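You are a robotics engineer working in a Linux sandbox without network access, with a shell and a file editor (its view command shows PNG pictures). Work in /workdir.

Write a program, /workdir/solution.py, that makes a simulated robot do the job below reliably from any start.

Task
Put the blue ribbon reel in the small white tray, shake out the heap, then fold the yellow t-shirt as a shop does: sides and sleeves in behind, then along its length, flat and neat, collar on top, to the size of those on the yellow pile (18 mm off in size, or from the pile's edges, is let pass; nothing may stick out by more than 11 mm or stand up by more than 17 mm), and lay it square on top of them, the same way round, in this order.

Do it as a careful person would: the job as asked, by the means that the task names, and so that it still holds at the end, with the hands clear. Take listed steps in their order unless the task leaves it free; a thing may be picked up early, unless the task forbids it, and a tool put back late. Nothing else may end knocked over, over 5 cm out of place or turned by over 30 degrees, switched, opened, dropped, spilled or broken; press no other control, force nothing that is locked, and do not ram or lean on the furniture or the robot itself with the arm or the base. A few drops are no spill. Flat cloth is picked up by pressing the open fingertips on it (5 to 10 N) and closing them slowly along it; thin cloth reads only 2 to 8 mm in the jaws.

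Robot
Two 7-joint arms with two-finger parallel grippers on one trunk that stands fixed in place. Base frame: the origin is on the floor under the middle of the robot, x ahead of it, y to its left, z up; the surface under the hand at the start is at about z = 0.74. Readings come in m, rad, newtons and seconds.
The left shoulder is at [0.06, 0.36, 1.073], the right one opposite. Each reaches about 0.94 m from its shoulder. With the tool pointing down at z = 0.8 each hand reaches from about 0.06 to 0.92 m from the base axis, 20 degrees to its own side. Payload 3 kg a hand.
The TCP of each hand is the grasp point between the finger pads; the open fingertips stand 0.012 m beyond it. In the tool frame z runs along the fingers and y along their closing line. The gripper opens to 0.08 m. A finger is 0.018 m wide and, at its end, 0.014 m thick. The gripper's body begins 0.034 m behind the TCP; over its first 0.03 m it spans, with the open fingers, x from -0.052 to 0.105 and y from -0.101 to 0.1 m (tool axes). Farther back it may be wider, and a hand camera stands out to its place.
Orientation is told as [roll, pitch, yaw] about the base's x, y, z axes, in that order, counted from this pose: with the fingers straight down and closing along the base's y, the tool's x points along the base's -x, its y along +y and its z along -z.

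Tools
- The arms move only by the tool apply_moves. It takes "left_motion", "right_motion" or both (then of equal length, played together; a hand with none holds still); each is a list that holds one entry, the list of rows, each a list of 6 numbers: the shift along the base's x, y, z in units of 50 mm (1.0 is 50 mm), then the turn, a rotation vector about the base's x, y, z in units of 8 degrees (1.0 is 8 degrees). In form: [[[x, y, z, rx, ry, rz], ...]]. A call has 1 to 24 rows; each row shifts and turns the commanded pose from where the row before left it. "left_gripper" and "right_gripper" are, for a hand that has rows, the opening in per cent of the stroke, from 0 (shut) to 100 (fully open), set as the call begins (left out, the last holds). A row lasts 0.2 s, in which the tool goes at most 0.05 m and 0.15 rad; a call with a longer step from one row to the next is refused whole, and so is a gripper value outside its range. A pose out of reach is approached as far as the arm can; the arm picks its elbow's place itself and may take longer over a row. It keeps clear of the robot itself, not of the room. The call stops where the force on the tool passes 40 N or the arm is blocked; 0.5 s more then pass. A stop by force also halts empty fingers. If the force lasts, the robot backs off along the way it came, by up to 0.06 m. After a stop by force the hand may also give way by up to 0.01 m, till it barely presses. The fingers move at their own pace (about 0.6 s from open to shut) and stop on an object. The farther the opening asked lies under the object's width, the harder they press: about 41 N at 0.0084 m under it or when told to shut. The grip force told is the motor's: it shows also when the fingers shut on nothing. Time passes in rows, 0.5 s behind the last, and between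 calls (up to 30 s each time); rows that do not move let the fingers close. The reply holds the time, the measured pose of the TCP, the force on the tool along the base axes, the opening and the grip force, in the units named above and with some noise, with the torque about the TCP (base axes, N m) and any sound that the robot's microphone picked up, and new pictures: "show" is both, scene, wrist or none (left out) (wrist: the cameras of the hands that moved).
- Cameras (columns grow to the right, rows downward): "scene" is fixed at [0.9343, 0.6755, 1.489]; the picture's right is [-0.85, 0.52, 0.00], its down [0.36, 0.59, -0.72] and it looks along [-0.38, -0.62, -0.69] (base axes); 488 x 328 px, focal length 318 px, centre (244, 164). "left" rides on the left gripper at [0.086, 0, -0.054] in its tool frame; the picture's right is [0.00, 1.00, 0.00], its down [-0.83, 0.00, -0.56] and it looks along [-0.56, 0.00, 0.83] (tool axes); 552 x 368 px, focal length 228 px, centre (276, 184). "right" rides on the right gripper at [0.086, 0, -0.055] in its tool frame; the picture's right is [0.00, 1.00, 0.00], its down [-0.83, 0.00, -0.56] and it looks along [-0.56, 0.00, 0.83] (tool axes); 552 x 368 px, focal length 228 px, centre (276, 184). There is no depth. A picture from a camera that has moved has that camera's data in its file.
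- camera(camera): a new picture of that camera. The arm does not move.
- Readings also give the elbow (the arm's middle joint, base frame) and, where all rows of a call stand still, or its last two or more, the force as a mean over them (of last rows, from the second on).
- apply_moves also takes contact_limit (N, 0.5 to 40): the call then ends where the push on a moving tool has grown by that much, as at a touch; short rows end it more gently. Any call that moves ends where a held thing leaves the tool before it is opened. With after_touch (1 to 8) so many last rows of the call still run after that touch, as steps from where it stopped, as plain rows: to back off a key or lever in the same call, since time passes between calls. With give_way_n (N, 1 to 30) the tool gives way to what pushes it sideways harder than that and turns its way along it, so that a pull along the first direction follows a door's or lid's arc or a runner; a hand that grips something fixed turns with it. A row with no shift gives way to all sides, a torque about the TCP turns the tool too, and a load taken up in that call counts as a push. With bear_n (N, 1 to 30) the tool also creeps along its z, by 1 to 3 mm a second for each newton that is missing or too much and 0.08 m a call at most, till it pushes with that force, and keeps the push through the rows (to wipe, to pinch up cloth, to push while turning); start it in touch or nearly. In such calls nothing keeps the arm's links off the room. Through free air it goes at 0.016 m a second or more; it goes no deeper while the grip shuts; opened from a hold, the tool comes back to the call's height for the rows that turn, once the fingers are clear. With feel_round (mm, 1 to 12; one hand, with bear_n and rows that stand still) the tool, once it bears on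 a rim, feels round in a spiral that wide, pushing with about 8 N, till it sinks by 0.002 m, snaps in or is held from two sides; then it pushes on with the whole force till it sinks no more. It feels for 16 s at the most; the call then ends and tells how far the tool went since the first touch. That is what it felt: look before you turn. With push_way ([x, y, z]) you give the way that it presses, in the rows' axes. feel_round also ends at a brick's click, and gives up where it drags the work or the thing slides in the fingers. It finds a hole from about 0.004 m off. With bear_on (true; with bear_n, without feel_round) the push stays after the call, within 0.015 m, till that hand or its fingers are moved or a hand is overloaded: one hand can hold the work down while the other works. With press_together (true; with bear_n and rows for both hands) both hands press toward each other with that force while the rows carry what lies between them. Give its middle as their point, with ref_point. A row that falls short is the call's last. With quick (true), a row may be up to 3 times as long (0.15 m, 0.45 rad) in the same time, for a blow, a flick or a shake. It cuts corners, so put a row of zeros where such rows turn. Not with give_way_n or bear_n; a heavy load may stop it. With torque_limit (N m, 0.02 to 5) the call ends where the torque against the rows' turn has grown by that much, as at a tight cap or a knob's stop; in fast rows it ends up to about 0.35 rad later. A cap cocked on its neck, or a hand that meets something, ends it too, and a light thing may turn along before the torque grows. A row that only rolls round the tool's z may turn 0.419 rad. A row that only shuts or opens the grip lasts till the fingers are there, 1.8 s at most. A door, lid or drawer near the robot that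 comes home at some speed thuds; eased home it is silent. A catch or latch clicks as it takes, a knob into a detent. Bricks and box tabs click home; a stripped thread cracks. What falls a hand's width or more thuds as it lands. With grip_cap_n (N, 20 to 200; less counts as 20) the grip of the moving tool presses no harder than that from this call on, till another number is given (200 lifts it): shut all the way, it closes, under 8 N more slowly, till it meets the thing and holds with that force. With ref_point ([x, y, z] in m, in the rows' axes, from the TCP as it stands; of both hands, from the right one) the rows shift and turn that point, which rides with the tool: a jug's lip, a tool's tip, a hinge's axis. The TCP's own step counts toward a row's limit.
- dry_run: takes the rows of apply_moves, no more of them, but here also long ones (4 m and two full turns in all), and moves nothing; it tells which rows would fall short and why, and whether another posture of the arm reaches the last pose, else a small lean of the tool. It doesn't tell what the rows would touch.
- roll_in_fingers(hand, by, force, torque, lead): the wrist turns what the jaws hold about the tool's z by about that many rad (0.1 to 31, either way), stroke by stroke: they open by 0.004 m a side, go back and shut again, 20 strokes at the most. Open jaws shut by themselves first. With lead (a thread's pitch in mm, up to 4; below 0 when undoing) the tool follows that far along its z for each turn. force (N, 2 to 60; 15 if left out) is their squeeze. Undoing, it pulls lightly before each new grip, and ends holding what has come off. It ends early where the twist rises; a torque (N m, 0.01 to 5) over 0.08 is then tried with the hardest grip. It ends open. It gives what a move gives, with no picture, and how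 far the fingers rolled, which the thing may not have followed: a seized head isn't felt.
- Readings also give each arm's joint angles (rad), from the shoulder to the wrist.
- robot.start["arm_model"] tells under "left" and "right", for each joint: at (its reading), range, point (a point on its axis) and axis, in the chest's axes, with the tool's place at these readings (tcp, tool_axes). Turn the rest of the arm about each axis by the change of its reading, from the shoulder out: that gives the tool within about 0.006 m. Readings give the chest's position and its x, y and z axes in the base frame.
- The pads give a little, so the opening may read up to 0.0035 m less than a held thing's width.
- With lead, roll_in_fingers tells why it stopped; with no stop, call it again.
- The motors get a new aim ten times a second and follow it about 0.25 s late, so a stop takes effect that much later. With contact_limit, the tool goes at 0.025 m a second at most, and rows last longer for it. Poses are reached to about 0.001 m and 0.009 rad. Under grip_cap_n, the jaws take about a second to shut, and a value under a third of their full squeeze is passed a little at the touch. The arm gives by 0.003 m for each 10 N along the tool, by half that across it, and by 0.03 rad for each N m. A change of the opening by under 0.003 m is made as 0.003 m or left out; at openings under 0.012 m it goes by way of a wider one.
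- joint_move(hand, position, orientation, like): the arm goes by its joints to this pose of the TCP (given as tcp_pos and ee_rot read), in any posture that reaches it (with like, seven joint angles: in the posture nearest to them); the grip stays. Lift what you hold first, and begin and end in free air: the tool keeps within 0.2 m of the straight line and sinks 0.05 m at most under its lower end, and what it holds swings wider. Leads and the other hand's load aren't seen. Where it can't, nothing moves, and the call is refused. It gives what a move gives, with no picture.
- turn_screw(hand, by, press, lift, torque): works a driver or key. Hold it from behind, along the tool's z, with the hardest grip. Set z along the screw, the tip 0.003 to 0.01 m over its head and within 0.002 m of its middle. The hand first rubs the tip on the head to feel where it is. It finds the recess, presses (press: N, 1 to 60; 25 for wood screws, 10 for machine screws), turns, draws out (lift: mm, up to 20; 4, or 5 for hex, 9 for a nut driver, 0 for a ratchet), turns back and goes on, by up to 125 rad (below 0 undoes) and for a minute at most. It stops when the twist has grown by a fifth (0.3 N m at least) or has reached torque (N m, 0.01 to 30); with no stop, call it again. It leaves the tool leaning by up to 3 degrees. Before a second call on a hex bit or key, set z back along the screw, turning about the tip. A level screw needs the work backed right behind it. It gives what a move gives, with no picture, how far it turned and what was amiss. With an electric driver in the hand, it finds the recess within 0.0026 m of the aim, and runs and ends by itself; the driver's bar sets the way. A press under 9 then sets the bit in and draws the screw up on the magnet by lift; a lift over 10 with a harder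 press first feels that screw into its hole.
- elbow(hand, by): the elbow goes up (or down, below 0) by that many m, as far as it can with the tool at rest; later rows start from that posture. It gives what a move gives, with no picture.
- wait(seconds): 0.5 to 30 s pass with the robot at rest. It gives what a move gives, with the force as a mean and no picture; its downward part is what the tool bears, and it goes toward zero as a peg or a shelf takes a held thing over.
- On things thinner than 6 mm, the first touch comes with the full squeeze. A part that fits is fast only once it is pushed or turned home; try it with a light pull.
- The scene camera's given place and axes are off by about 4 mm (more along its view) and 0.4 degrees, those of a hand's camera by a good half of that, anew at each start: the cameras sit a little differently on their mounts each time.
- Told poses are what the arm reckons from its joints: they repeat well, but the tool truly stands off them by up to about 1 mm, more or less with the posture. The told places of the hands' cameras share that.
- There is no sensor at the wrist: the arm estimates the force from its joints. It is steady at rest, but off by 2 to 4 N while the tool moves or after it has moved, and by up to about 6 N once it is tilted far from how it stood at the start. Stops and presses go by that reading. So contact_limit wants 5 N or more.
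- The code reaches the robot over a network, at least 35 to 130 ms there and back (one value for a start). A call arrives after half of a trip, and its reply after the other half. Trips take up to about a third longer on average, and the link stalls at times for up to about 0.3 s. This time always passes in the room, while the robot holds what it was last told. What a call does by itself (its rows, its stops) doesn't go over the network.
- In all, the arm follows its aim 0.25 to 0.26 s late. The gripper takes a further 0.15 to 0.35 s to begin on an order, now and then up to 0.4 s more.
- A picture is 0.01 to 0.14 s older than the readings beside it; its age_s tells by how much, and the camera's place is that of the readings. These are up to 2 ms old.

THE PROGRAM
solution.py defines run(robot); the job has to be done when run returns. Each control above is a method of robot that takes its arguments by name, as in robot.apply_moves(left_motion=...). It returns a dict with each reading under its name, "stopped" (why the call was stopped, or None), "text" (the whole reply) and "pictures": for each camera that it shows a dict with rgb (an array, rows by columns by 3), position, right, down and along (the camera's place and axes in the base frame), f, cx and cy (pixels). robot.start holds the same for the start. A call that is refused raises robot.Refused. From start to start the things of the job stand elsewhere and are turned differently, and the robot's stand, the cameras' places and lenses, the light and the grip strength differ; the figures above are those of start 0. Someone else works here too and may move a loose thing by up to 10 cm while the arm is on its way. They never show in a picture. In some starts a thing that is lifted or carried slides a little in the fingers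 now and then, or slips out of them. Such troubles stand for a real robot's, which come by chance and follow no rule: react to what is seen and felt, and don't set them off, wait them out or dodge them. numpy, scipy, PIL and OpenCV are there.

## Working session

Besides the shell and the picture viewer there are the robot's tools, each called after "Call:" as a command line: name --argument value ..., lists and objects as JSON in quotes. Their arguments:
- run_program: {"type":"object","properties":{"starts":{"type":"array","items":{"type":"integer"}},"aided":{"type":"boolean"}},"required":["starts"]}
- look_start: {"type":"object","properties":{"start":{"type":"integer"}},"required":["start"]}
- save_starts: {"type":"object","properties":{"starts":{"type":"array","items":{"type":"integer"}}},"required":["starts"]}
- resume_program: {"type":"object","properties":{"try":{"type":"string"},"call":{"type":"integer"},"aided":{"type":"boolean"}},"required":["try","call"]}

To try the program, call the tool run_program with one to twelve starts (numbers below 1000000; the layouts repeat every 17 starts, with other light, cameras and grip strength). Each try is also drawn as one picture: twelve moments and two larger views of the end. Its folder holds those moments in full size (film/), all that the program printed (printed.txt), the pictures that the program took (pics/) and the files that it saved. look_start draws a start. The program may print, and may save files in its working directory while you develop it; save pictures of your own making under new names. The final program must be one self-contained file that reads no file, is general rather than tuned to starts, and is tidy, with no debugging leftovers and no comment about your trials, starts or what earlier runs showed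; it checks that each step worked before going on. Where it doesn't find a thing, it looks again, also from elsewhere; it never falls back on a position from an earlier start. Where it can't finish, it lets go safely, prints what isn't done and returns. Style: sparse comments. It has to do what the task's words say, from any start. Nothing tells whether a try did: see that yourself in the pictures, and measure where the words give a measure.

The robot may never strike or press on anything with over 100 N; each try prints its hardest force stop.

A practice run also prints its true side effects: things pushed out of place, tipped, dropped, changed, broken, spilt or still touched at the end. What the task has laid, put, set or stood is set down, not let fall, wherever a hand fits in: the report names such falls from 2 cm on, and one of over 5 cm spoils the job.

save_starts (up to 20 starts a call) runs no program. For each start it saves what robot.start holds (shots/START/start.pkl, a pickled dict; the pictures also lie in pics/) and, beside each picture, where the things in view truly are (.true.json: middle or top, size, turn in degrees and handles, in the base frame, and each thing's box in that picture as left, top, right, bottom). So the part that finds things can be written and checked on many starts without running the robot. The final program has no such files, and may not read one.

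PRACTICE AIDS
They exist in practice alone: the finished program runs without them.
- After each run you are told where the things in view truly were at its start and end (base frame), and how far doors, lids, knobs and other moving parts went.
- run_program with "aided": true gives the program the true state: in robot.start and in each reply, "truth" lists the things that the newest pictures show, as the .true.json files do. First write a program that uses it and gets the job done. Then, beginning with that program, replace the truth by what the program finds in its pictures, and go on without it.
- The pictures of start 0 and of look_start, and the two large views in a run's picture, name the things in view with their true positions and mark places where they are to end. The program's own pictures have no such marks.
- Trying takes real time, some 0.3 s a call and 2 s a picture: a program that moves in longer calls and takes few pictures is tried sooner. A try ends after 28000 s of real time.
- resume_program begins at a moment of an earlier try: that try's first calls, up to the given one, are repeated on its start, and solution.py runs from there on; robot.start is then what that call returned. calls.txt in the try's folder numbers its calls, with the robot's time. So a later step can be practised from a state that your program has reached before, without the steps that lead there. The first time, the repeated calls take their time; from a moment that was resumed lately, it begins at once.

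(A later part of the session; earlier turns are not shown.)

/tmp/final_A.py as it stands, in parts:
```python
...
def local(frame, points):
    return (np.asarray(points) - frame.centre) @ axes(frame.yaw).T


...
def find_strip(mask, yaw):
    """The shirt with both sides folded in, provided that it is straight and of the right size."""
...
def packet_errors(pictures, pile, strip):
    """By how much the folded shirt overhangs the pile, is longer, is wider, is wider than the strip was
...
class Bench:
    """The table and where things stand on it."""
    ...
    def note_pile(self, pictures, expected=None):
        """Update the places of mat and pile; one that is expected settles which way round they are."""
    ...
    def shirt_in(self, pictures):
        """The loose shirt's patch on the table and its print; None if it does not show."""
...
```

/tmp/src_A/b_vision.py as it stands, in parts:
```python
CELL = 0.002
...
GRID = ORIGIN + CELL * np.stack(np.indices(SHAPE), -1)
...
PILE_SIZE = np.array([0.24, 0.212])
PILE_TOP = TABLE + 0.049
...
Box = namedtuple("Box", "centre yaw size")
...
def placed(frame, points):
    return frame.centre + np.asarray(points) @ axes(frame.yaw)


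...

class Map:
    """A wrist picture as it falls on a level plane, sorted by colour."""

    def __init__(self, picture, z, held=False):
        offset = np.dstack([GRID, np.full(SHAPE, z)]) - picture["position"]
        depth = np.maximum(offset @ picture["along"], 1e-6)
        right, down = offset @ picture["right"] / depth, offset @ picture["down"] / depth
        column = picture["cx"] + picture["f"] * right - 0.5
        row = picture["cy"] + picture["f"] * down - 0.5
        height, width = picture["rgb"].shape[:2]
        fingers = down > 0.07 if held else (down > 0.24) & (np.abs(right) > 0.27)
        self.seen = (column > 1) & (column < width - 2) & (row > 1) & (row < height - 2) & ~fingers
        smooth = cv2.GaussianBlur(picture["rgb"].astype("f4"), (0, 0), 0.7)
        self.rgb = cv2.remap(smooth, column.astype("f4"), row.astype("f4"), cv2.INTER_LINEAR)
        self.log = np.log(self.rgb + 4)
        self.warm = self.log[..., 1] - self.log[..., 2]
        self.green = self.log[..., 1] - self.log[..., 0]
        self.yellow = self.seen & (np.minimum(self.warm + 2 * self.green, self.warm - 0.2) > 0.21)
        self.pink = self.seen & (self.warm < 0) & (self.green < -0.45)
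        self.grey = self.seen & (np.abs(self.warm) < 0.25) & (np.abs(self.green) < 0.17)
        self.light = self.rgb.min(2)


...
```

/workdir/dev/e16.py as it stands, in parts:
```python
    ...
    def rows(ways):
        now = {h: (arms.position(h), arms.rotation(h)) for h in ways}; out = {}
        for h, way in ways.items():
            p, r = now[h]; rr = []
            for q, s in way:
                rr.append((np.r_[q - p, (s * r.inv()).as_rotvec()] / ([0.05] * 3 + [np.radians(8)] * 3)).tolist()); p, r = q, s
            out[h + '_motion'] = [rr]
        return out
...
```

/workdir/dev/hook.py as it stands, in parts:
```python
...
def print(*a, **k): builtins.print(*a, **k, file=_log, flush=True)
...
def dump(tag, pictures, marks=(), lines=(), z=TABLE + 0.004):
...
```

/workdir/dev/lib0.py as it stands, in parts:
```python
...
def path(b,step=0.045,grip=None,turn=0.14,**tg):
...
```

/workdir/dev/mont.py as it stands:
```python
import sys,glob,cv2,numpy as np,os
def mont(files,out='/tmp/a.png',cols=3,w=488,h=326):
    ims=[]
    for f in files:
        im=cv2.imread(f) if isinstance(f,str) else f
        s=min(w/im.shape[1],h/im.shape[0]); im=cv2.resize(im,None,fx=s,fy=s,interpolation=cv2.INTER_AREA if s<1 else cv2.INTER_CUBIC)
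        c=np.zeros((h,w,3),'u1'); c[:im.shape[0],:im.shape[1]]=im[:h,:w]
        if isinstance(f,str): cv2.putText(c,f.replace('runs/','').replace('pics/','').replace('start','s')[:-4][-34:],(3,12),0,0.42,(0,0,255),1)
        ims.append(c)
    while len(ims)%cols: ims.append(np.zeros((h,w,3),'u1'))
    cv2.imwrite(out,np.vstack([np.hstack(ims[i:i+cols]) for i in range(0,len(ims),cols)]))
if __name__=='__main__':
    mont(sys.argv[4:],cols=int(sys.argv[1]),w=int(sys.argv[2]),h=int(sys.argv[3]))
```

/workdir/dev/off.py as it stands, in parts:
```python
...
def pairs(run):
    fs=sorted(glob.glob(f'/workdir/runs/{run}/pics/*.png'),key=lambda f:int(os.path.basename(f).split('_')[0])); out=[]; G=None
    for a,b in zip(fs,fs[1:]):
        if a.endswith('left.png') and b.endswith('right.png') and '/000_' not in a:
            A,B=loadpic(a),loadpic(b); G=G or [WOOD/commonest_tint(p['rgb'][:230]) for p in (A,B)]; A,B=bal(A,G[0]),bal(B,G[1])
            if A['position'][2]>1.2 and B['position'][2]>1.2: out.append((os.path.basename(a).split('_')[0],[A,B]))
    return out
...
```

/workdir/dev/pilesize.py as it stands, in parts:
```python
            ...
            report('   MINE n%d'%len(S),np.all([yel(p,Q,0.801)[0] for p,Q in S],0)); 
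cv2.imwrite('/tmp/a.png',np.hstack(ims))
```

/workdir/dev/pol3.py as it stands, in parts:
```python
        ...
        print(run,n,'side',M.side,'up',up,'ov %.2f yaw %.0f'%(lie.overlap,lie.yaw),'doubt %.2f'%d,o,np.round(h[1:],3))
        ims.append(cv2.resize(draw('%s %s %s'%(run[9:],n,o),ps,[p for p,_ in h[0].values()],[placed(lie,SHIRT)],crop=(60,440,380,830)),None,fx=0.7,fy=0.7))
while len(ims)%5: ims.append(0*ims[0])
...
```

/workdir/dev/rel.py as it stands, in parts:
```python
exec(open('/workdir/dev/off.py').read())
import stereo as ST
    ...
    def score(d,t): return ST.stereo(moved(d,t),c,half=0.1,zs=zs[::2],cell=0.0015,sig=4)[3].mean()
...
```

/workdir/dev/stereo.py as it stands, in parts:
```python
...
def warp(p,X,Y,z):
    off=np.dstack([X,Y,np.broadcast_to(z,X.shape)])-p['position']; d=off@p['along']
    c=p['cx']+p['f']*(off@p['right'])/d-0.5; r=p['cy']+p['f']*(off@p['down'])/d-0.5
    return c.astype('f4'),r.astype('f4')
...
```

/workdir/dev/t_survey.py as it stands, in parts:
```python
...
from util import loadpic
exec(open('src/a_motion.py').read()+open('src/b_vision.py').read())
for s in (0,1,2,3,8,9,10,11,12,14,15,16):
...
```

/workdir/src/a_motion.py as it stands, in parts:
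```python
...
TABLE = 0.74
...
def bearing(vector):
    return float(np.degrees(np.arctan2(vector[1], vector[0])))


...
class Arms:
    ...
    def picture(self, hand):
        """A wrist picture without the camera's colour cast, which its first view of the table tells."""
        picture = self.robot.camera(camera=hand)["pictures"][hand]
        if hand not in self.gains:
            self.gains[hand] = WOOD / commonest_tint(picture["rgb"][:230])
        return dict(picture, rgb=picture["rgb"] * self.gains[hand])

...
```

```bash
cd /workdir; python3 - <<'E'
p='src/b_vision.py'; s=open(p).read()
old=s[s.index('class Map:'):s.index('        height, width = picture["rgb"].shape[:2]')]
new='''def sighted(picture, points, z):
    """Where places on a level plane show in a picture: as slopes right and down, and as column and row."""
    offset = np.dstack([points, np.full(points.shape[:2], z)]) - picture["position"]
    depth = np.maximum(offset @ picture["along"], 1e-6)
    right, down = offset @ picture["right"] / depth, offset @ picture["down"] / depth
    column, row = picture["cx"] + picture["f"] * right - 0.5, picture["cy"] + picture["f"] * down - 0.5
    return right, down, column.astype("f4"), row.astype("f4")


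def blurred(image, by):
    return cv2.GaussianBlur(image.astype("f4"), (0, 0), by)


def relief(pictures, box, base):
    """Heights of the cloth within a box, from where its knit matches in the two hands' pictures."""
    spots = placed(box, np.dstack(np.meshgrid(*[np.arange(-size / 2, size / 2, CELL) for size in box.size])))
    levels = base + np.arange(-0.01, 0.06, 0.0015)
    shades = [np.log(picture["rgb"][..., :2] + 4).sum(2) for picture in pictures]
    knits = [blurred(shade, 0.6) - blurred(shade, 3) for shade in shades]

    def layers(eye, shift):
        views = [cv2.remap(knits[eye], *sighted(pictures[eye], spots + [shift, 0], z)[2:], cv2.INTER_LINEAR)
                 for z in levels]
        return [view / np.sqrt(blurred(view ** 2, 3) + 1e-9) for view in views]

    # The cameras sit a little askew, so one picture is also shifted across the line between them.
    left = layers(0, 0)
    scores = np.array([[blurred(a * b, 3.5) for a, b in zip(left, layers(1, shift))]
                       for shift in np.arange(-0.007, 0.0071, 0.001)])
    shifts = np.argmax([blurred(score.max(0), 20) for score in scores], 0)
    matches = np.take_along_axis(scores.argmax(1), shifts[None], 0)[0]
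    return levels[cv2.medianBlur(matches.astype("u1"), 13)]


class Map:
    """A wrist picture as it falls on a level plane, sorted by colour."""

    def __init__(self, picture, z, held=False):
        right, down, column, row = sighted(picture, GRID, z)
'''
s=s.replace(old,new)
s=s.replace('''        smooth = cv2.GaussianBlur(picture["rgb"].astype("f4"), (0, 0), 0.7)
        self.rgb = cv2.remap(smooth, column.astype("f4"), row.astype("f4"), cv2.INTER_LINEAR)
''','''        self.rgb = cv2.remap(blurred(picture["rgb"], 0.7), column, row, cv2.INTER_LINEAR)
''')
open(p,'w').write(s)
E
cat > dev/hdata.py <<'E'
exec(open('/workdir/dev/off.py').read())
from multiprocessing import Pool
cv2.setNumThreads(1)
def one(run):
    P=pairs(run); out=[]
    sp=[abs(ps[0]['position'][1]-ps[1]['position'][1]) for n,ps in P]
    close=[abs(x-0.34)<0.005 for x in sp]; pile=[abs(x-0.32)<0.005 for x in sp]
    def bench(ps):
        b=Bench(None); b.near=0.22; b.left=0.8; b.pile=Box(np.array([0.5,1.5]),0,PILE_SIZE); b.note_pile(ps); return b
    def top(k):
        ps=P[k][1]; b=bench(ps)
        return relief(ps,b.pile._replace(size=PILE_SIZE-0.05),PILE_TOP-0.005)
    for k in range(1,len(P)-1):
        if close[k] and close[k-1] and pile[k+1]:
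            try:
                ps=P[k][1]; b=bench(ps); m,f=b.shirt_in(ps)
                yaw=bearing(GRID[f].mean(0)-GRID[m].mean(0)); st=find_strip(m,yaw)
                t=time.time(); H=relief(ps,st._replace(size=st.size-0.05),TABLE); t=time.time()-t
                j=k+1
                while j<len(P) and pile[j] and int(P[j][0])-int(P[j-1][0])<15: j+=1
                before=max(i for i in range(k) if pile[i] and (i==0 or True))
                out.append(dict(run=run,n=P[k][0],strip=H,aside=top(before),bare=top(j-1),packet=top(j) if j<len(P) and pile[j] else None,last=j+1<len(P) and pile[j+1] and all(pile[j:]),t=t,ns=(P[before][0],P[j-1][0],P[min(j,len(P)-1)][0])))
            except Exception as e: print(run,P[k][0],repr(e))
    return out
runs=[os.path.basename(r) for pat in sys.argv[2:] for r in sorted(glob.glob('/workdir/runs/'+pat+'*'))]
with Pool(2) as P: D=sum(P.map(one,runs,1),[])
pickle.dump(D,open(sys.argv[1],'wb'))
for d in D: print(d['run'],d['n'],d['ns'],d['last'],'%.1f'%d['t'])
E
time python3 dev/hdata.py /tmp/D60.pkl 060
```

```text
060_start204 313 ('055', '322', '356') True 0.5
060_start205 169 ('039', '177', '209') True 0.6
060_start207 206 ('060', '214', '245') False 0.6
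060_start207 388 ('245', '396', '425') True 0.6
060_start208 194 ('039', '204', '235') True 0.6
060_start210 320 ('050', '328', '358') False 0.6
060_start210 514 ('382', '522', '549') True 0.6
060_start211 180 ('045', '189', '220') False 0.6
060_start211 404 ('255', '412', '446') False 0.6
060_start211 597 ('470', '606', '633') False 0.6
060_start211 809 ('666', '817', '845') False 0.6
060_start211 1062 ('870', '1070', '1098') True 0.6
060_start213 178 ('062', '187', '218') True 0.5
060_start214 193 ('049', '202', '232') False 0.6
060_start214 532 ('258', '541', '569') True 0.6
060_start216 169 ('051', '177', '210') False 0.6
060_start216 432 ('244', '439', '470') True 0.6
060_start217 215 ('049', '224', '259') True 0.6
060_start219 214 ('057', '222', '253') True 0.6
060_start220 417 ('038', '425', '454') True 0.6
real	0m34.701s
user	1m4.232s
sys	0m2.719s
```

```bash
cd /workdir; (python3 dev/hdata.py /tmp/D56.pkl 055 056 052 > /tmp/d56.txt 2>&1 &) ; cat > dev/hshow.py <<'E'
import pickle,sys,numpy as np,cv2
D=sum([pickle.load(open(f,'rb')) for f in sys.argv[1:]],[]); ims=[]
for d in D:
    a=np.median(d['aside']); b=np.median(d['bare']); S=(d['strip']-0.74-(a-0.784))*1000
    n=S.shape[1]; w=S.shape[0]; hem=S[:,:int(n*0.45)]; mid=np.median(hem[w//2-5:w//2+5]); prof=np.median(hem,1)
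    ch=np.median(np.minimum(hem[:w//2-8].max(0),hem[w//2+8:].max(0))-hem[w//2-10:w//2+10].min(0))
    K=(d['packet']-b)*1000 if d['packet'] is not None else np.zeros((81,95))
    print('%s %4s %s aside %.0f bare %.0f | strip med %3.0f p98 %3.0f rel %3.0f mid %3.0f chan %3.0f | packet med %3.0f p98 %3.0f max %3.0f rel %3.0f'%(d['run'][:3]+d['run'][9:],d['n'],'OK ' if d['last'] else 'rej',a*1000,b*1000,np.median(S),np.percentile(S,98),np.percentile(S,98)-np.median(S),mid,ch,np.median(K),np.percentile(K,98),K.max(),np.percentile(K,98)-np.median(K)))
    im=np.zeros((100,330,3),'u1'); col=lambda H,lo,hi: cv2.applyColorMap(np.clip((H-lo)/(hi-lo)*255,0,255).astype('u1'),cv2.COLORMAP_JET)
    im[16:16+w,:n]=col(S,0,40); im[16:16+K.shape[0],230:230+K.shape[1]]=col(K,10,50)
    cv2.putText(im,'%s %s %s'%(d['run'],d['n'],'OK' if d['last'] else 'rej'),(2,12),0,0.4,(255,255,255),1); ims.append(im)
while len(ims)%5: ims.append(0*ims[0])
cv2.imwrite('/tmp/a.png',np.vstack([np.hstack(ims[i:i+5]) for i in range(0,len(ims),5)]))
E
python3 dev/hshow.py /tmp/D60.pkl
```

```text
060204  313 OK  aside 782 bare 782 | strip med  15 p98  22 rel   8 mid  10 chan   6 | packet med  27 p98  31 max  33 rel   5
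060205  169 OK  aside 786 bare 786 | strip med  10 p98  21 rel  11 mid   4 chan   5 | packet med  25 p98  33 max  34 rel   8
060207  206 rej aside 784 bare 784 | strip med  17 p98  30 rel  13 mid   9 chan  11 | packet med  29 p98  39 max  58 rel  10
060207  388 OK  aside 813 bare 786 | strip med  -9 p98   1 rel  10 mid -11 chan   1 | packet med  31 p98  37 max  39 rel   6
060208  194 OK  aside 780 bare 779 | strip med  13 p98  24 rel  11 mid   7 chan   9 | packet med  24 p98  34 max  64 rel  11
060210  320 rej aside 786 bare 786 | strip med  16 p98  31 rel  15 mid   6 chan  11 | packet med  27 p98  33 max  33 rel   6
060210  514 OK  aside 786 bare 784 | strip med  13 p98  22 rel   9 mid   6 chan   7 | packet med  27 p98  33 max  35 rel   6
060211  180 rej aside 788 bare 786 | strip med  12 p98  21 rel   9 mid   6 chan  11 | packet med  24 p98  31 max  31 rel   7
060211  404 rej aside 786 bare 788 | strip med  13 p98  21 rel   8 mid   9 chan   6 | packet med  23 p98  30 max  32 rel   7
060211  597 rej aside 786 bare 786 | strip med  15 p98  27 rel  12 mid   9 chan   9 | packet med  27 p98  34 max  36 rel   7
060211  809 rej aside 786 bare 786 | strip med  13 p98  22 rel   9 mid   7 chan   8 | packet med  25 p98  33 max  33 rel   8
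060211 1062 OK  aside 788 bare 788 | strip med  14 p98  23 rel   9 mid   8 chan   9 | packet med  24 p98  30 max  32 rel   6
060213  178 OK  aside 788 bare 788 | strip med  21 p98  41 rel  20 mid  18 chan   5 | packet med  33 p98  45 max  55 rel  12
060214  193 rej aside 786 bare 786 | strip med  13 p98  28 rel  15 mid   9 chan   6 | packet med  25 p98  33 max  57 rel   8
060214  532 OK  aside 786 bare 783 | strip med  13 p98  25 rel  12 mid   7 chan   6 | packet med  27 p98  33 max  60 rel   6
060216  169 rej aside 779 bare 780 | strip med  12 p98  27 rel  15 mid   6 chan   4 | packet med  25 p98  30 max  58 rel   5
060216  432 OK  aside 779 bare 780 | strip med  13 p98  25 rel  12 mid   3 chan   7 | packet med  24 p98  28 max  52 rel   4
060217  215 OK  aside 789 bare 789 | strip med  12 p98  16 rel   4 mid   9 chan   6 | packet med  25 p98  33 max  33 rel   8
060219  214 OK  aside 790 bare 790 | strip med  12 p98  23 rel  11 mid   8 chan   5 | packet med  26 p98  30 max  52 rel   4
060220  417 OK  aside 784 bare 784 | strip med  14 p98  26 rel  12 mid  11 chan   6 | packet med  26 p98  32 max  57 rel   6
```

View /tmp/a.png

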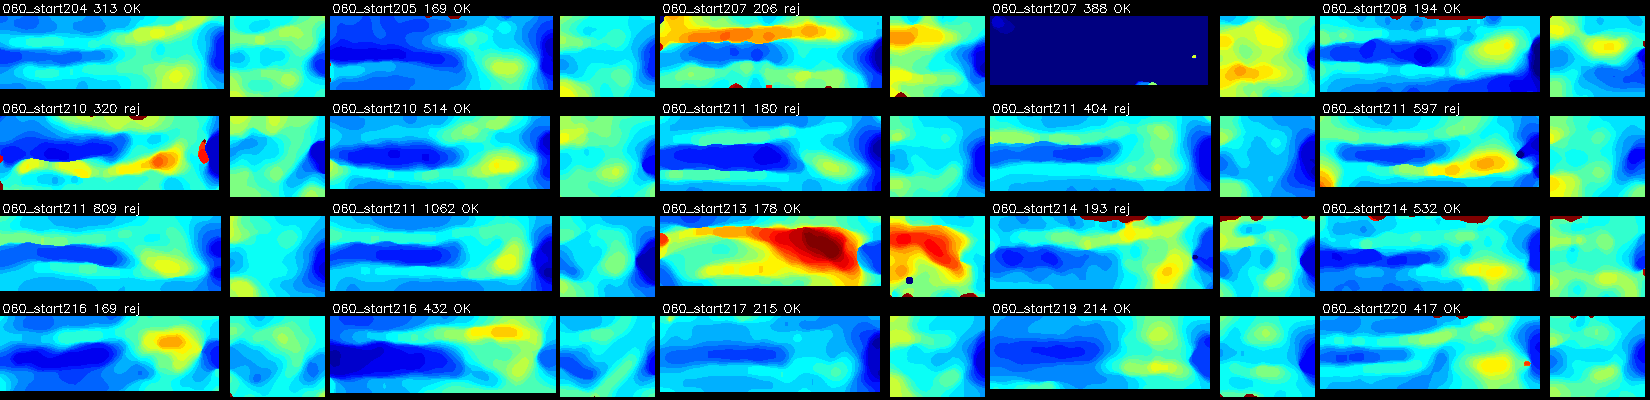

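```bash
cd /workdir; sleep 45; cat /tmp/d56.txt | grep -v "True\|False"; python3 dev/hshow.py /tmp/D56.pkl
```

```text
Traceback (most recent call last):
  File "/workdir/dev/hshow.py", line 2, in <module>
    D=sum([pickle.load(open(f,'rb')) for f in sys.argv[1:]],[]); ims=[]
                       ~~~~^^^^^^^^
FileNotFoundError: [Errno 2] No such file or directory: '/tmp/D56.pkl'
```

```bash
cd /workdir; cat > /tmp/rej.py <<'E'
exec(open('/workdir/dev/off.py').read())
import stereo as ST
D=pickle.load(open('/tmp/D60.pkl','rb')); rows=[]; cache={}
a=np.arange(0.16,-0.16,-0.001); U,V=np.meshgrid(a,a,indexing='ij')
for d in D:
    if d['run'] not in cache: cache={d['run']:dict(pairs(d['run']))}
    P=cache[d['run']]
    def bench(ps):
        b=Bench(None); b.near=0.22; b.left=0.8; b.pile=Box(np.array([0.5,1.5]),0,PILE_SIZE); b.note_pile(ps); return b
    ps=P[d['n']]; b=bench(ps); m,f=b.shirt_in(ps); st=find_strip(m,bearing(GRID[f].mean(0)-GRID[m].mean(0)))
    b0=bench(P[d['ns'][1]]); ps=P[d['ns'][2]]; b1=bench(ps)
    pile=b0.pile._replace(centre=b0.pile.centre+b1.mat.centre-b0.mat.centre)
    e=packet_errors(ps,pile,st)
    print(d['run'],d['n'],'OK ' if d['last'] else 'rej',(e*1000).round(),'strip',(st.size*1000).round(),round(st.yaw,1),'pile yaw',round(pile.yaw,1),'off',(local(st,pile.centre)*1000).round(),st.centre.round(3),'loose',bool(b1.shirt_in(ps)))
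    if not d['last']:
        Q=placed(pile,np.dstack([U,V]))
        ims=[cv2.remap(p['rgb'].astype('f4'),*ST.warp(p,Q[...,0],Q[...,1],0.805),cv2.INTER_LINEAR).clip(0,255).astype('u1')[...,::-1].copy() for p in ps]
        for im in ims:
            for mm,col in ((0,(255,0,0)),(18,(0,0,255))): cv2.rectangle(im,(160-107-mm,160-122-mm),(160+107+mm,160+122+mm),col,1)
        im=np.hstack(ims).copy(); cv2.putText(im,d['run']+' '+str((e*1000).round()),(4,14),0,0.45,(255,255,255),1); rows.append(im)
cv2.imwrite('/tmp/b.png',np.vstack([np.hstack(rows[i:i+2]) for i in range(0,len(rows),2)]))
E
python3 /tmp/rej.py
```

```text
060_start204 313 OK  [12. 15.  1. 18.  7.] strip [497. 195.] 82.7 pile yaw 83.1 off [-429.   -0.] [0.486 0.179] loose False
060_start205 169 OK  [10. 12. 12. 26.  6.] strip [496. 198.] 82.7 pile yaw 83.7 off [-429.   -1.] [0.524 0.178] loose False
060_start207 206 rej [ 8. 10.  8. 27. 12.] strip [493. 193.] -84.0 pile yaw -83.2 off [-423.   -3.] [ 0.489 -0.205] loose False
060_start207 388 OK  [ 6.  6.  3. 27. 10.] strip [485. 188.] -81.6 pile yaw -80.5 off [-421.    2.] [ 0.47  -0.206] loose False
060_start208 194 OK  [11.  5. 11. 22. 16.] strip [488. 201.] 82.8 pile yaw 83.5 off [-429.   -1.] [0.495 0.179] loose False
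060_start210 320 rej [ 8.  4. 15. 29.  7.] strip [487. 197.] 86.0 pile yaw 86.5 off [-423.    1.] [0.491 0.188] loose False
060_start210 514 OK  [ 8. 10.  4. 20.  5.] strip [490. 196.] 82.7 pile yaw 82.8 off [-422.    0.] [0.483 0.186] loose False
060_start211 180 rej [13.  8. 21. 34. 10.] strip [490. 199.] 82.1 pile yaw 82.1 off [-424.   -5.] [0.528 0.178] loose False
060_start211 404 rej [12.  5. 23. 35.  2.] strip [492. 200.] 82.3 pile yaw 82.6 off [-424.   -4.] [0.531 0.18 ] loose False
060_start211 597 rej [12.  9. 15. 35.  8.] strip [488. 192.] 83.7 pile yaw 82.9 off [-417.   -5.] [0.515 0.156] loose False
060_start211 809 rej [14. 17. 19. 33.  5.] strip [491. 198.] 82.2 pile yaw 82.4 off [-427.   -4.] [0.532 0.179] loose False
060_start211 1062 OK  [11. 10.  9. 22.  4.] strip [493. 199.] 83.3 pile yaw 83.1 off [-429.   -1.] [0.531 0.183] loose False
060_start213 178 OK  [ 7.  9. -0. 22. 14.] strip [492. 189.] -84.4 pile yaw -83.6 off [-424.   -3.] [ 0.492 -0.129] loose False
060_start214 193 rej [ 8. 12. 12. 29.  1.] strip [495. 196.] 82.5 pile yaw 82.0 off [-423.   -3.] [0.518 0.183] loose False
060_start214 532 OK  [ 7.  8.  9. 23.  5.] strip [489. 198.] 81.0 pile yaw 80.4 off [-419.   -3.] [0.519 0.177] loose False
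060_start216 169 rej [ 9.  2. 18. 31.  5.] strip [488. 199.] -82.6 pile yaw -82.3 off [-422.   -2.] [ 0.58  -0.134] loose False
060_start216 432 OK  [12.  9.  6. 15.  7.] strip [501. 203.] -83.8 pile yaw -83.2 off [-427.   -1.] [ 0.585 -0.131] loose False
060_start217 215 OK  [13. 10. 12. 23.  5.] strip [489. 200.] 81.3 pile yaw 80.7 off [-422.   -4.] [0.482 0.175] loose False
060_start219 214 OK  [ 9. 12. 10. 26.  4.] strip [489. 196.] -83.1 pile yaw -82.1 off [-422.   -2.] [ 0.515 -0.214] loose False
060_start220 417 OK  [ 7.  9.  9. 26.  7.] strip [489. 195.] 82.9 pile yaw 83.7 off [-427.   -2.] [0.527 0.182] loose False
```

View /tmp/b.png

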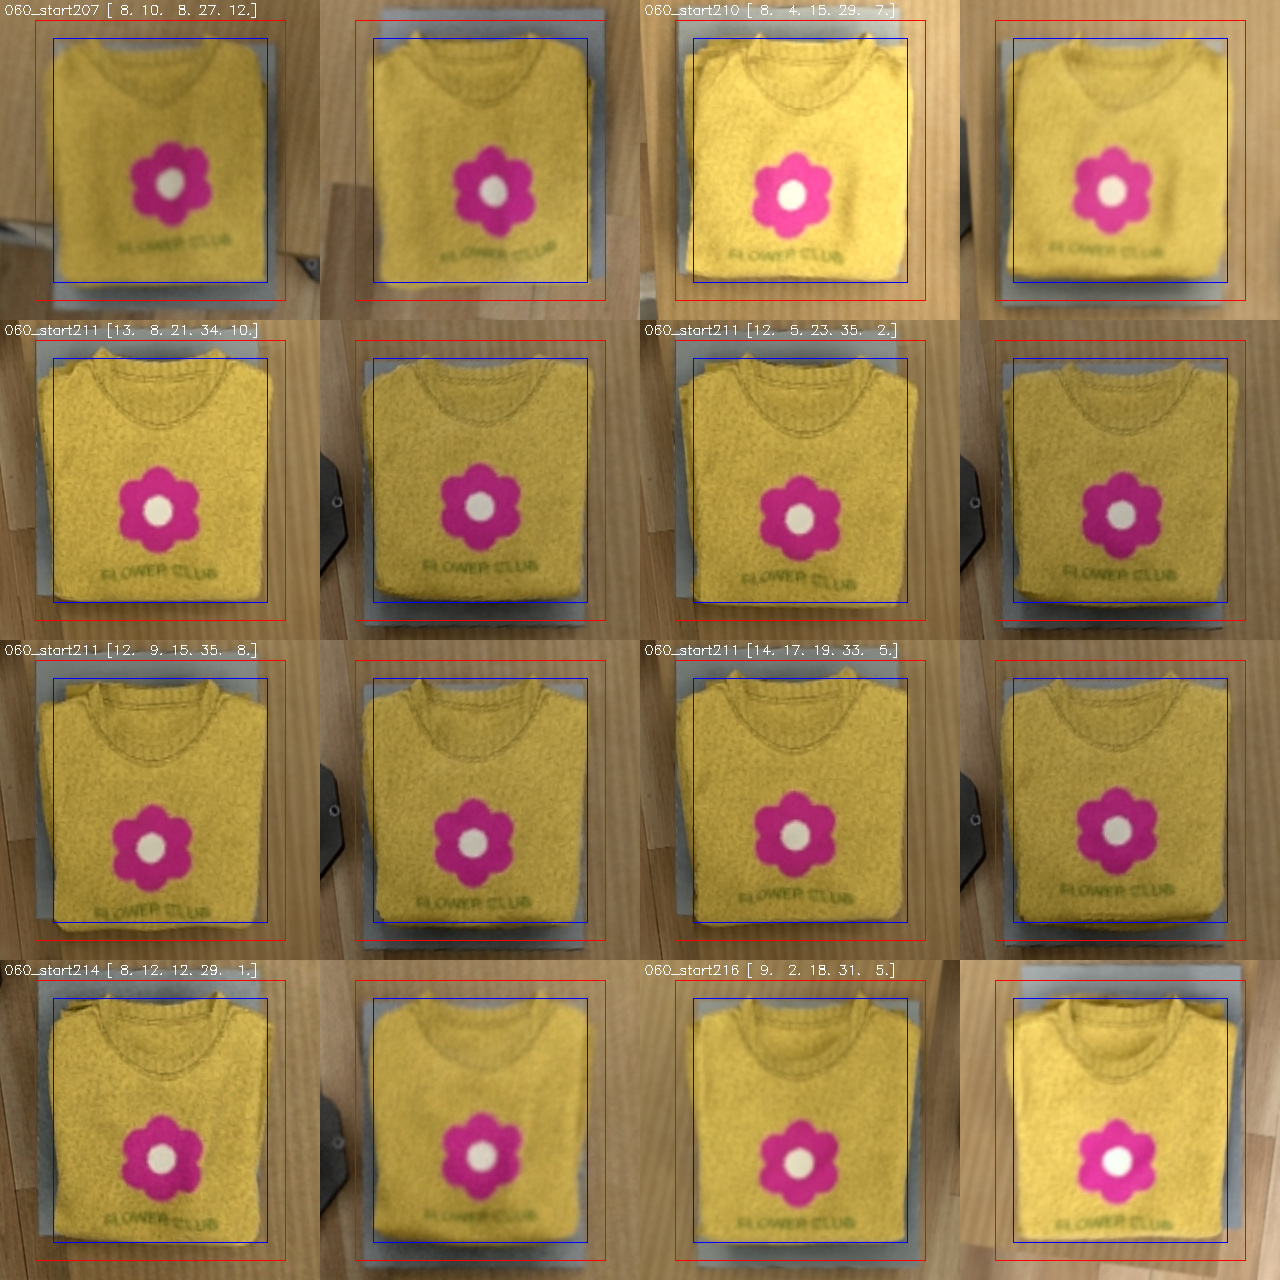

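```bash
cd /workdir; for i in $(seq 60); do [ -f /tmp/D56.pkl ] && break; sleep 3; done; cat /tmp/d56.txt | grep -v "True\|False"; python3 dev/hshow.py /tmp/D56.pkl; for r in runs/05[56]_*; do [ -f $r/log.txt ] && echo $r $(grep "^TRUE.*yellow t-shirt" $r/log.txt | tail -1 | grep -o "'top_z': [0-9.]*"); done
```

```text
056_start107 203 Trouble('the sides are not folded neatly')
052_start76 183 Trouble('the sides are not folded neatly')
055100  190 OK  aside 784 bare 774 | strip med  12 p98  24 rel  12 mid   5 chan   4 | packet med  36 p98  42 max  69 rel   6
055101  293 OK  aside 779 bare 780 | strip med  15 p98  31 rel  17 mid   6 chan   5 | packet med  27 p98  34 max  34 rel   7
05586  152 rej aside 779 bare 779 | strip med  12 p98  27 rel  15 mid   4 chan   6 | packet med  28 p98  36 max  37 rel   7
05586  331 OK  aside 777 bare 779 | strip med  12 p98  21 rel   9 mid   5 chan   7 | packet med  27 p98  33 max  33 rel   6
05587  170 rej aside 786 bare 786 | strip med  10 p98  22 rel  12 mid   4 chan   5 | packet med  25 p98  33 max  34 rel   8
05587  362 rej aside 786 bare 786 | strip med  13 p98  24 rel  11 mid   4 chan   8 | packet med   0 p98   0 max   0 rel   0
05588  196 rej aside 777 bare 777 | strip med  10 p98  18 rel   8 mid   5 chan  10 | packet med  25 p98  33 max  34 rel   8
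05589  170 rej aside 788 bare 786 | strip med  12 p98  23 rel  11 mid   6 chan   4 | packet med  25 p98  28 max  30 rel   3
05591  179 rej aside 782 bare 782 | strip med  13 p98  25 rel  12 mid   6 chan   6 | packet med  27 p98  33 max  34 rel   6
05592  223 OK  aside 780 bare 780 | strip med  12 p98  21 rel   9 mid   6 chan   7 | packet med  27 p98  33 max  63 rel   6
05593  149 rej aside 780 bare 780 | strip med  13 p98  31 rel  18 mid   6 chan   4 | packet med  27 p98  33 max  34 rel   6
05593  317 OK  aside 780 bare 782 | strip med  13 p98  33 rel  20 mid   4 chan   5 | packet med  25 p98  34 max  36 rel   9
05594  183 rej aside 788 bare 789 | strip med  15 p98  24 rel   9 mid   8 chan   7 | packet med  25 p98  31 max  31 rel   6
05595  195 OK  aside 780 bare 780 | strip med  15 p98  28 rel  13 mid   7 chan   9 | packet med  28 p98  36 max  63 rel   8
05598  294 OK  aside 774 bare 774 | strip med  13 p98  28 rel  15 mid   5 chan   7 | packet med  25 p98  34 max  37 rel   9
056102  308 rej aside 780 bare 782 | strip med  18 p98  30 rel  12 mid  12 chan   3 | packet med   0 p98   0 max   0 rel   0
056104  174 OK  aside 783 bare 783 | strip med  15 p98  24 rel   9 mid  13 chan   7 | packet med  25 p98  36 max  60 rel  11
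056105  230 rej aside 784 bare 786 | strip med  14 p98  24 rel  10 mid   5 chan   6 | packet med  25 p98  31 max  57 rel   6
056108  180 OK  aside 774 bare 774 | strip med  12 p98  24 rel  12 mid   8 chan   3 | packet med  27 p98  31 max  34 rel   4
056110  174 OK  aside 779 bare 780 | strip med  13 p98  25 rel  12 mid   7 chan   6 | packet med  28 p98  33 max  33 rel   5
056111  263 OK  aside 783 bare 784 | strip med  16 p98  30 rel  14 mid   7 chan   6 | packet med  29 p98  36 max  54 rel   7
056113  237 rej aside 786 bare 786 | strip med  15 p98  25 rel  10 mid   6 chan   5 | packet med  28 p98  33 max  49 rel   5
056114  167 OK  aside 786 bare 786 | strip med  12 p98  22 rel  10 mid   3 chan   5 | packet med  25 p98  34 max  54 rel   9
056115  177 OK  aside 782 bare 780 | strip med  10 p98  18 rel   7 mid   7 chan   6 | packet med  25 p98  33 max  36 rel   8
056116  308 OK  aside 782 bare 783 | strip med  15 p98  27 rel  12 mid   9 chan   4 | packet med  27 p98  31 max  33 rel   4
056117  256 rej aside 784 bare 784 | strip med  12 p98  20 rel   8 mid   8 chan   9 | packet med  23 p98  36 max  36 rel  13
05268  138 OK  aside 782 bare 782 | strip med  10 p98  22 rel  12 mid   4 chan  11 | packet med  25 p98  31 max  33 rel   6
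05271  194 OK  aside 784 bare 776 | strip med  14 p98  23 rel   9 mid  11 chan   3 | packet med  36 p98  42 max  42 rel   6
05272  182 rej aside 774 bare 774 | strip med   9 p98  19 rel  10 mid   3 chan   7 | packet med  21 p98  30 max  52 rel   9
05273  156 OK  aside 792 bare 789 | strip med  10 p98  18 rel   8 mid   4 chan   6 | packet med  24 p98  32 max  36 rel   8
05275  137 rej aside 782 bare 783 | strip med  15 p98  24 rel   9 mid   6 chan   8 | packet med  25 p98  34 max  36 rel   9
05279  153 OK  aside 782 bare 783 | strip med  13 p98  21 rel   7 mid   6 chan   9 | packet med  22 p98  31 max  33 rel   9
05280  161 OK  aside 789 bare 789 | strip med  12 p98  21 rel   9 mid   9 chan   6 | packet med  28 p98  33 max  33 rel   5
05281  147 rej aside 790 bare 789 | strip med  12 p98  23 rel  11 mid   6 chan   7 | packet med  25 p98  30 max  33 rel   5
05282  141 OK  aside 782 bare 782 | strip med  10 p98  25 rel  15 mid   3 chan   6 | packet med  27 p98  36 max  36 rel   9
05283  143 rej aside 783 bare 780 | strip med  13 p98  24 rel  11 mid   6 chan  12 | packet med  30 p98  37 max  63 rel   7
05284  184 rej aside 788 bare 788 | strip med  11 p98  21 rel  10 mid   5 chan   4 | packet med  27 p98  32 max  33 rel   5
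runs/055_start100 'top_z': 0.816
runs/055_start101 'top_z': 0.817
runs/055_start86 'top_z': 0.816
runs/055_start87 'top_z': 0.768
runs/055_start88 'top_z': 0.762
runs/055_start89 'top_z': 0.767
runs/055_start91 'top_z': 0.762
runs/055_start92 'top_z': 0.818
runs/055_start93 'top_z': 0.819
runs/055_start94 'top_z': 0.769
runs/055_start95 'top_z': 0.821
runs/055_start98 'top_z': 0.822
runs/056_start102 'top_z': 0.771
runs/056_start104 'top_z': 0.821
runs/056_start105 'top_z': 0.803
runs/056_start107 'top_z': 0.76
runs/056_start108 'top_z': 0.818
runs/056_start110 'top_z': 0.819
runs/056_start111 'top_z': 0.822
runs/056_start113 'top_z': 0.777
runs/056_start114 'top_z': 0.817
runs/056_start115 'top_z': 0.823
runs/056_start116 'top_z': 0.818
runs/056_start117 'top_z': 0.821
```

View /tmp/a.png

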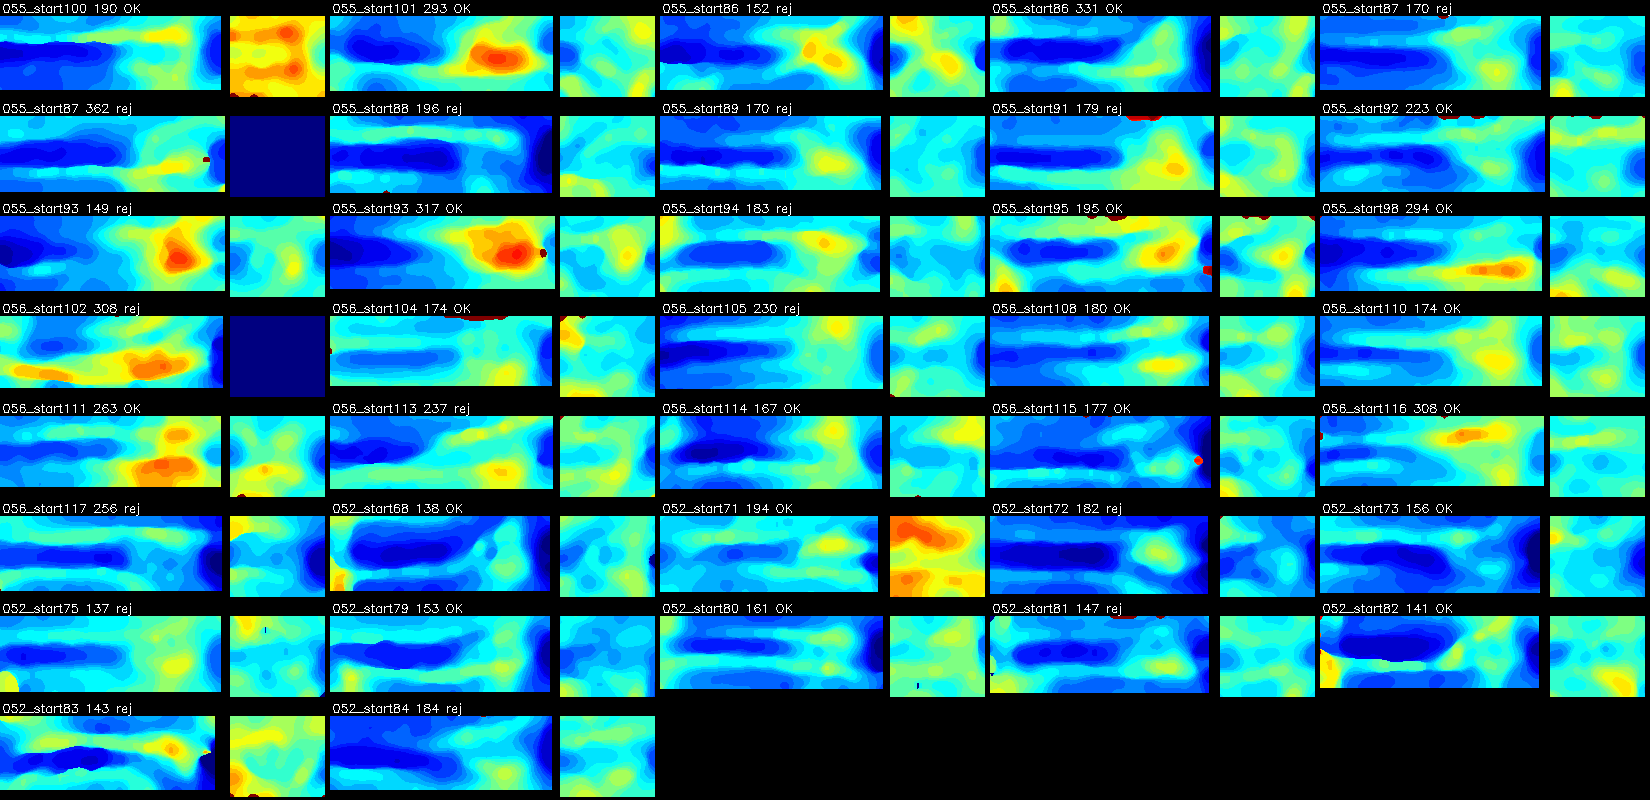

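```bash
cd /workdir; cat > /tmp/low.py <<'E'
exec(open('/workdir/dev/off.py').read())
import stereo as ST
D=pickle.load(open('/tmp/D56.pkl','rb')); ims=[]
for d in D:
    if d['run'] in('055_start100','052_start71'):
        P=dict(pairs(d['run'])); print(d['run'],d['n'],d['ns'],[ (k,P[k][0]['position'].round(2).tolist()) for k in P if abs(int(k)-int(d['n']))<50])
        for n in d['ns']:
            ps=P[n]; b=Bench(None); b.note_pile(ps)
            H=relief(ps,b.pile._replace(size=PILE_SIZE-0.05),PILE_TOP-0.015); print(n,b.pile.centre.round(3),np.percentile(H,[10,50,90]).round(3))
            col=cv2.applyColorMap(np.clip((H-0.76)/0.07*255,0,255).astype('u1'),cv2.COLORMAP_JET)
            ims.append(np.hstack([ps[0]['rgb'].clip(0,255).astype('u1')[...,::-1],ps[1]['rgb'].clip(0,255).astype('u1')[...,::-1],cv2.resize(col,(368,368))]))
cv2.imwrite('/tmp/a.png',cv2.resize(np.vstack(ims),None,fx=0.7,fy=0.7))
E
python3 /tmp/low.py
```

```text
055_start100 190 ('063', '190', '225') [('144', [0.44, -0.09, 1.29]), ('162', [0.44, -0.09, 1.29]), ('178', [0.47, -0.05, 1.29]), ('190', [0.48, -0.05, 1.29]), ('225', [0.39, 0.35, 1.29]), ('228', [0.39, 0.35, 1.29]), ('237', [0.5, 0.01, 1.29])]
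063 [0.46  0.194] [0.78  0.784 0.788]
190 [0.462 0.191] [0.764 0.772 0.778]
225 [0.462 0.194] [0.808 0.81  0.814]
052_start71 194 ('069', '194', '229') [('159', [0.38, -0.08, 1.29]), ('176', [0.45, -0.04, 1.29]), ('194', [0.45, -0.04, 1.29]), ('229', [0.39, 0.36, 1.29]), ('232', [0.39, 0.36, 1.29]), ('243', [0.39, -0.04, 1.29])]
069 [0.436 0.202] [0.779 0.784 0.79 ]
194 [0.438 0.196] [0.764 0.766 0.79 ]
229 [0.434 0.206] [0.808 0.81  0.816]
```

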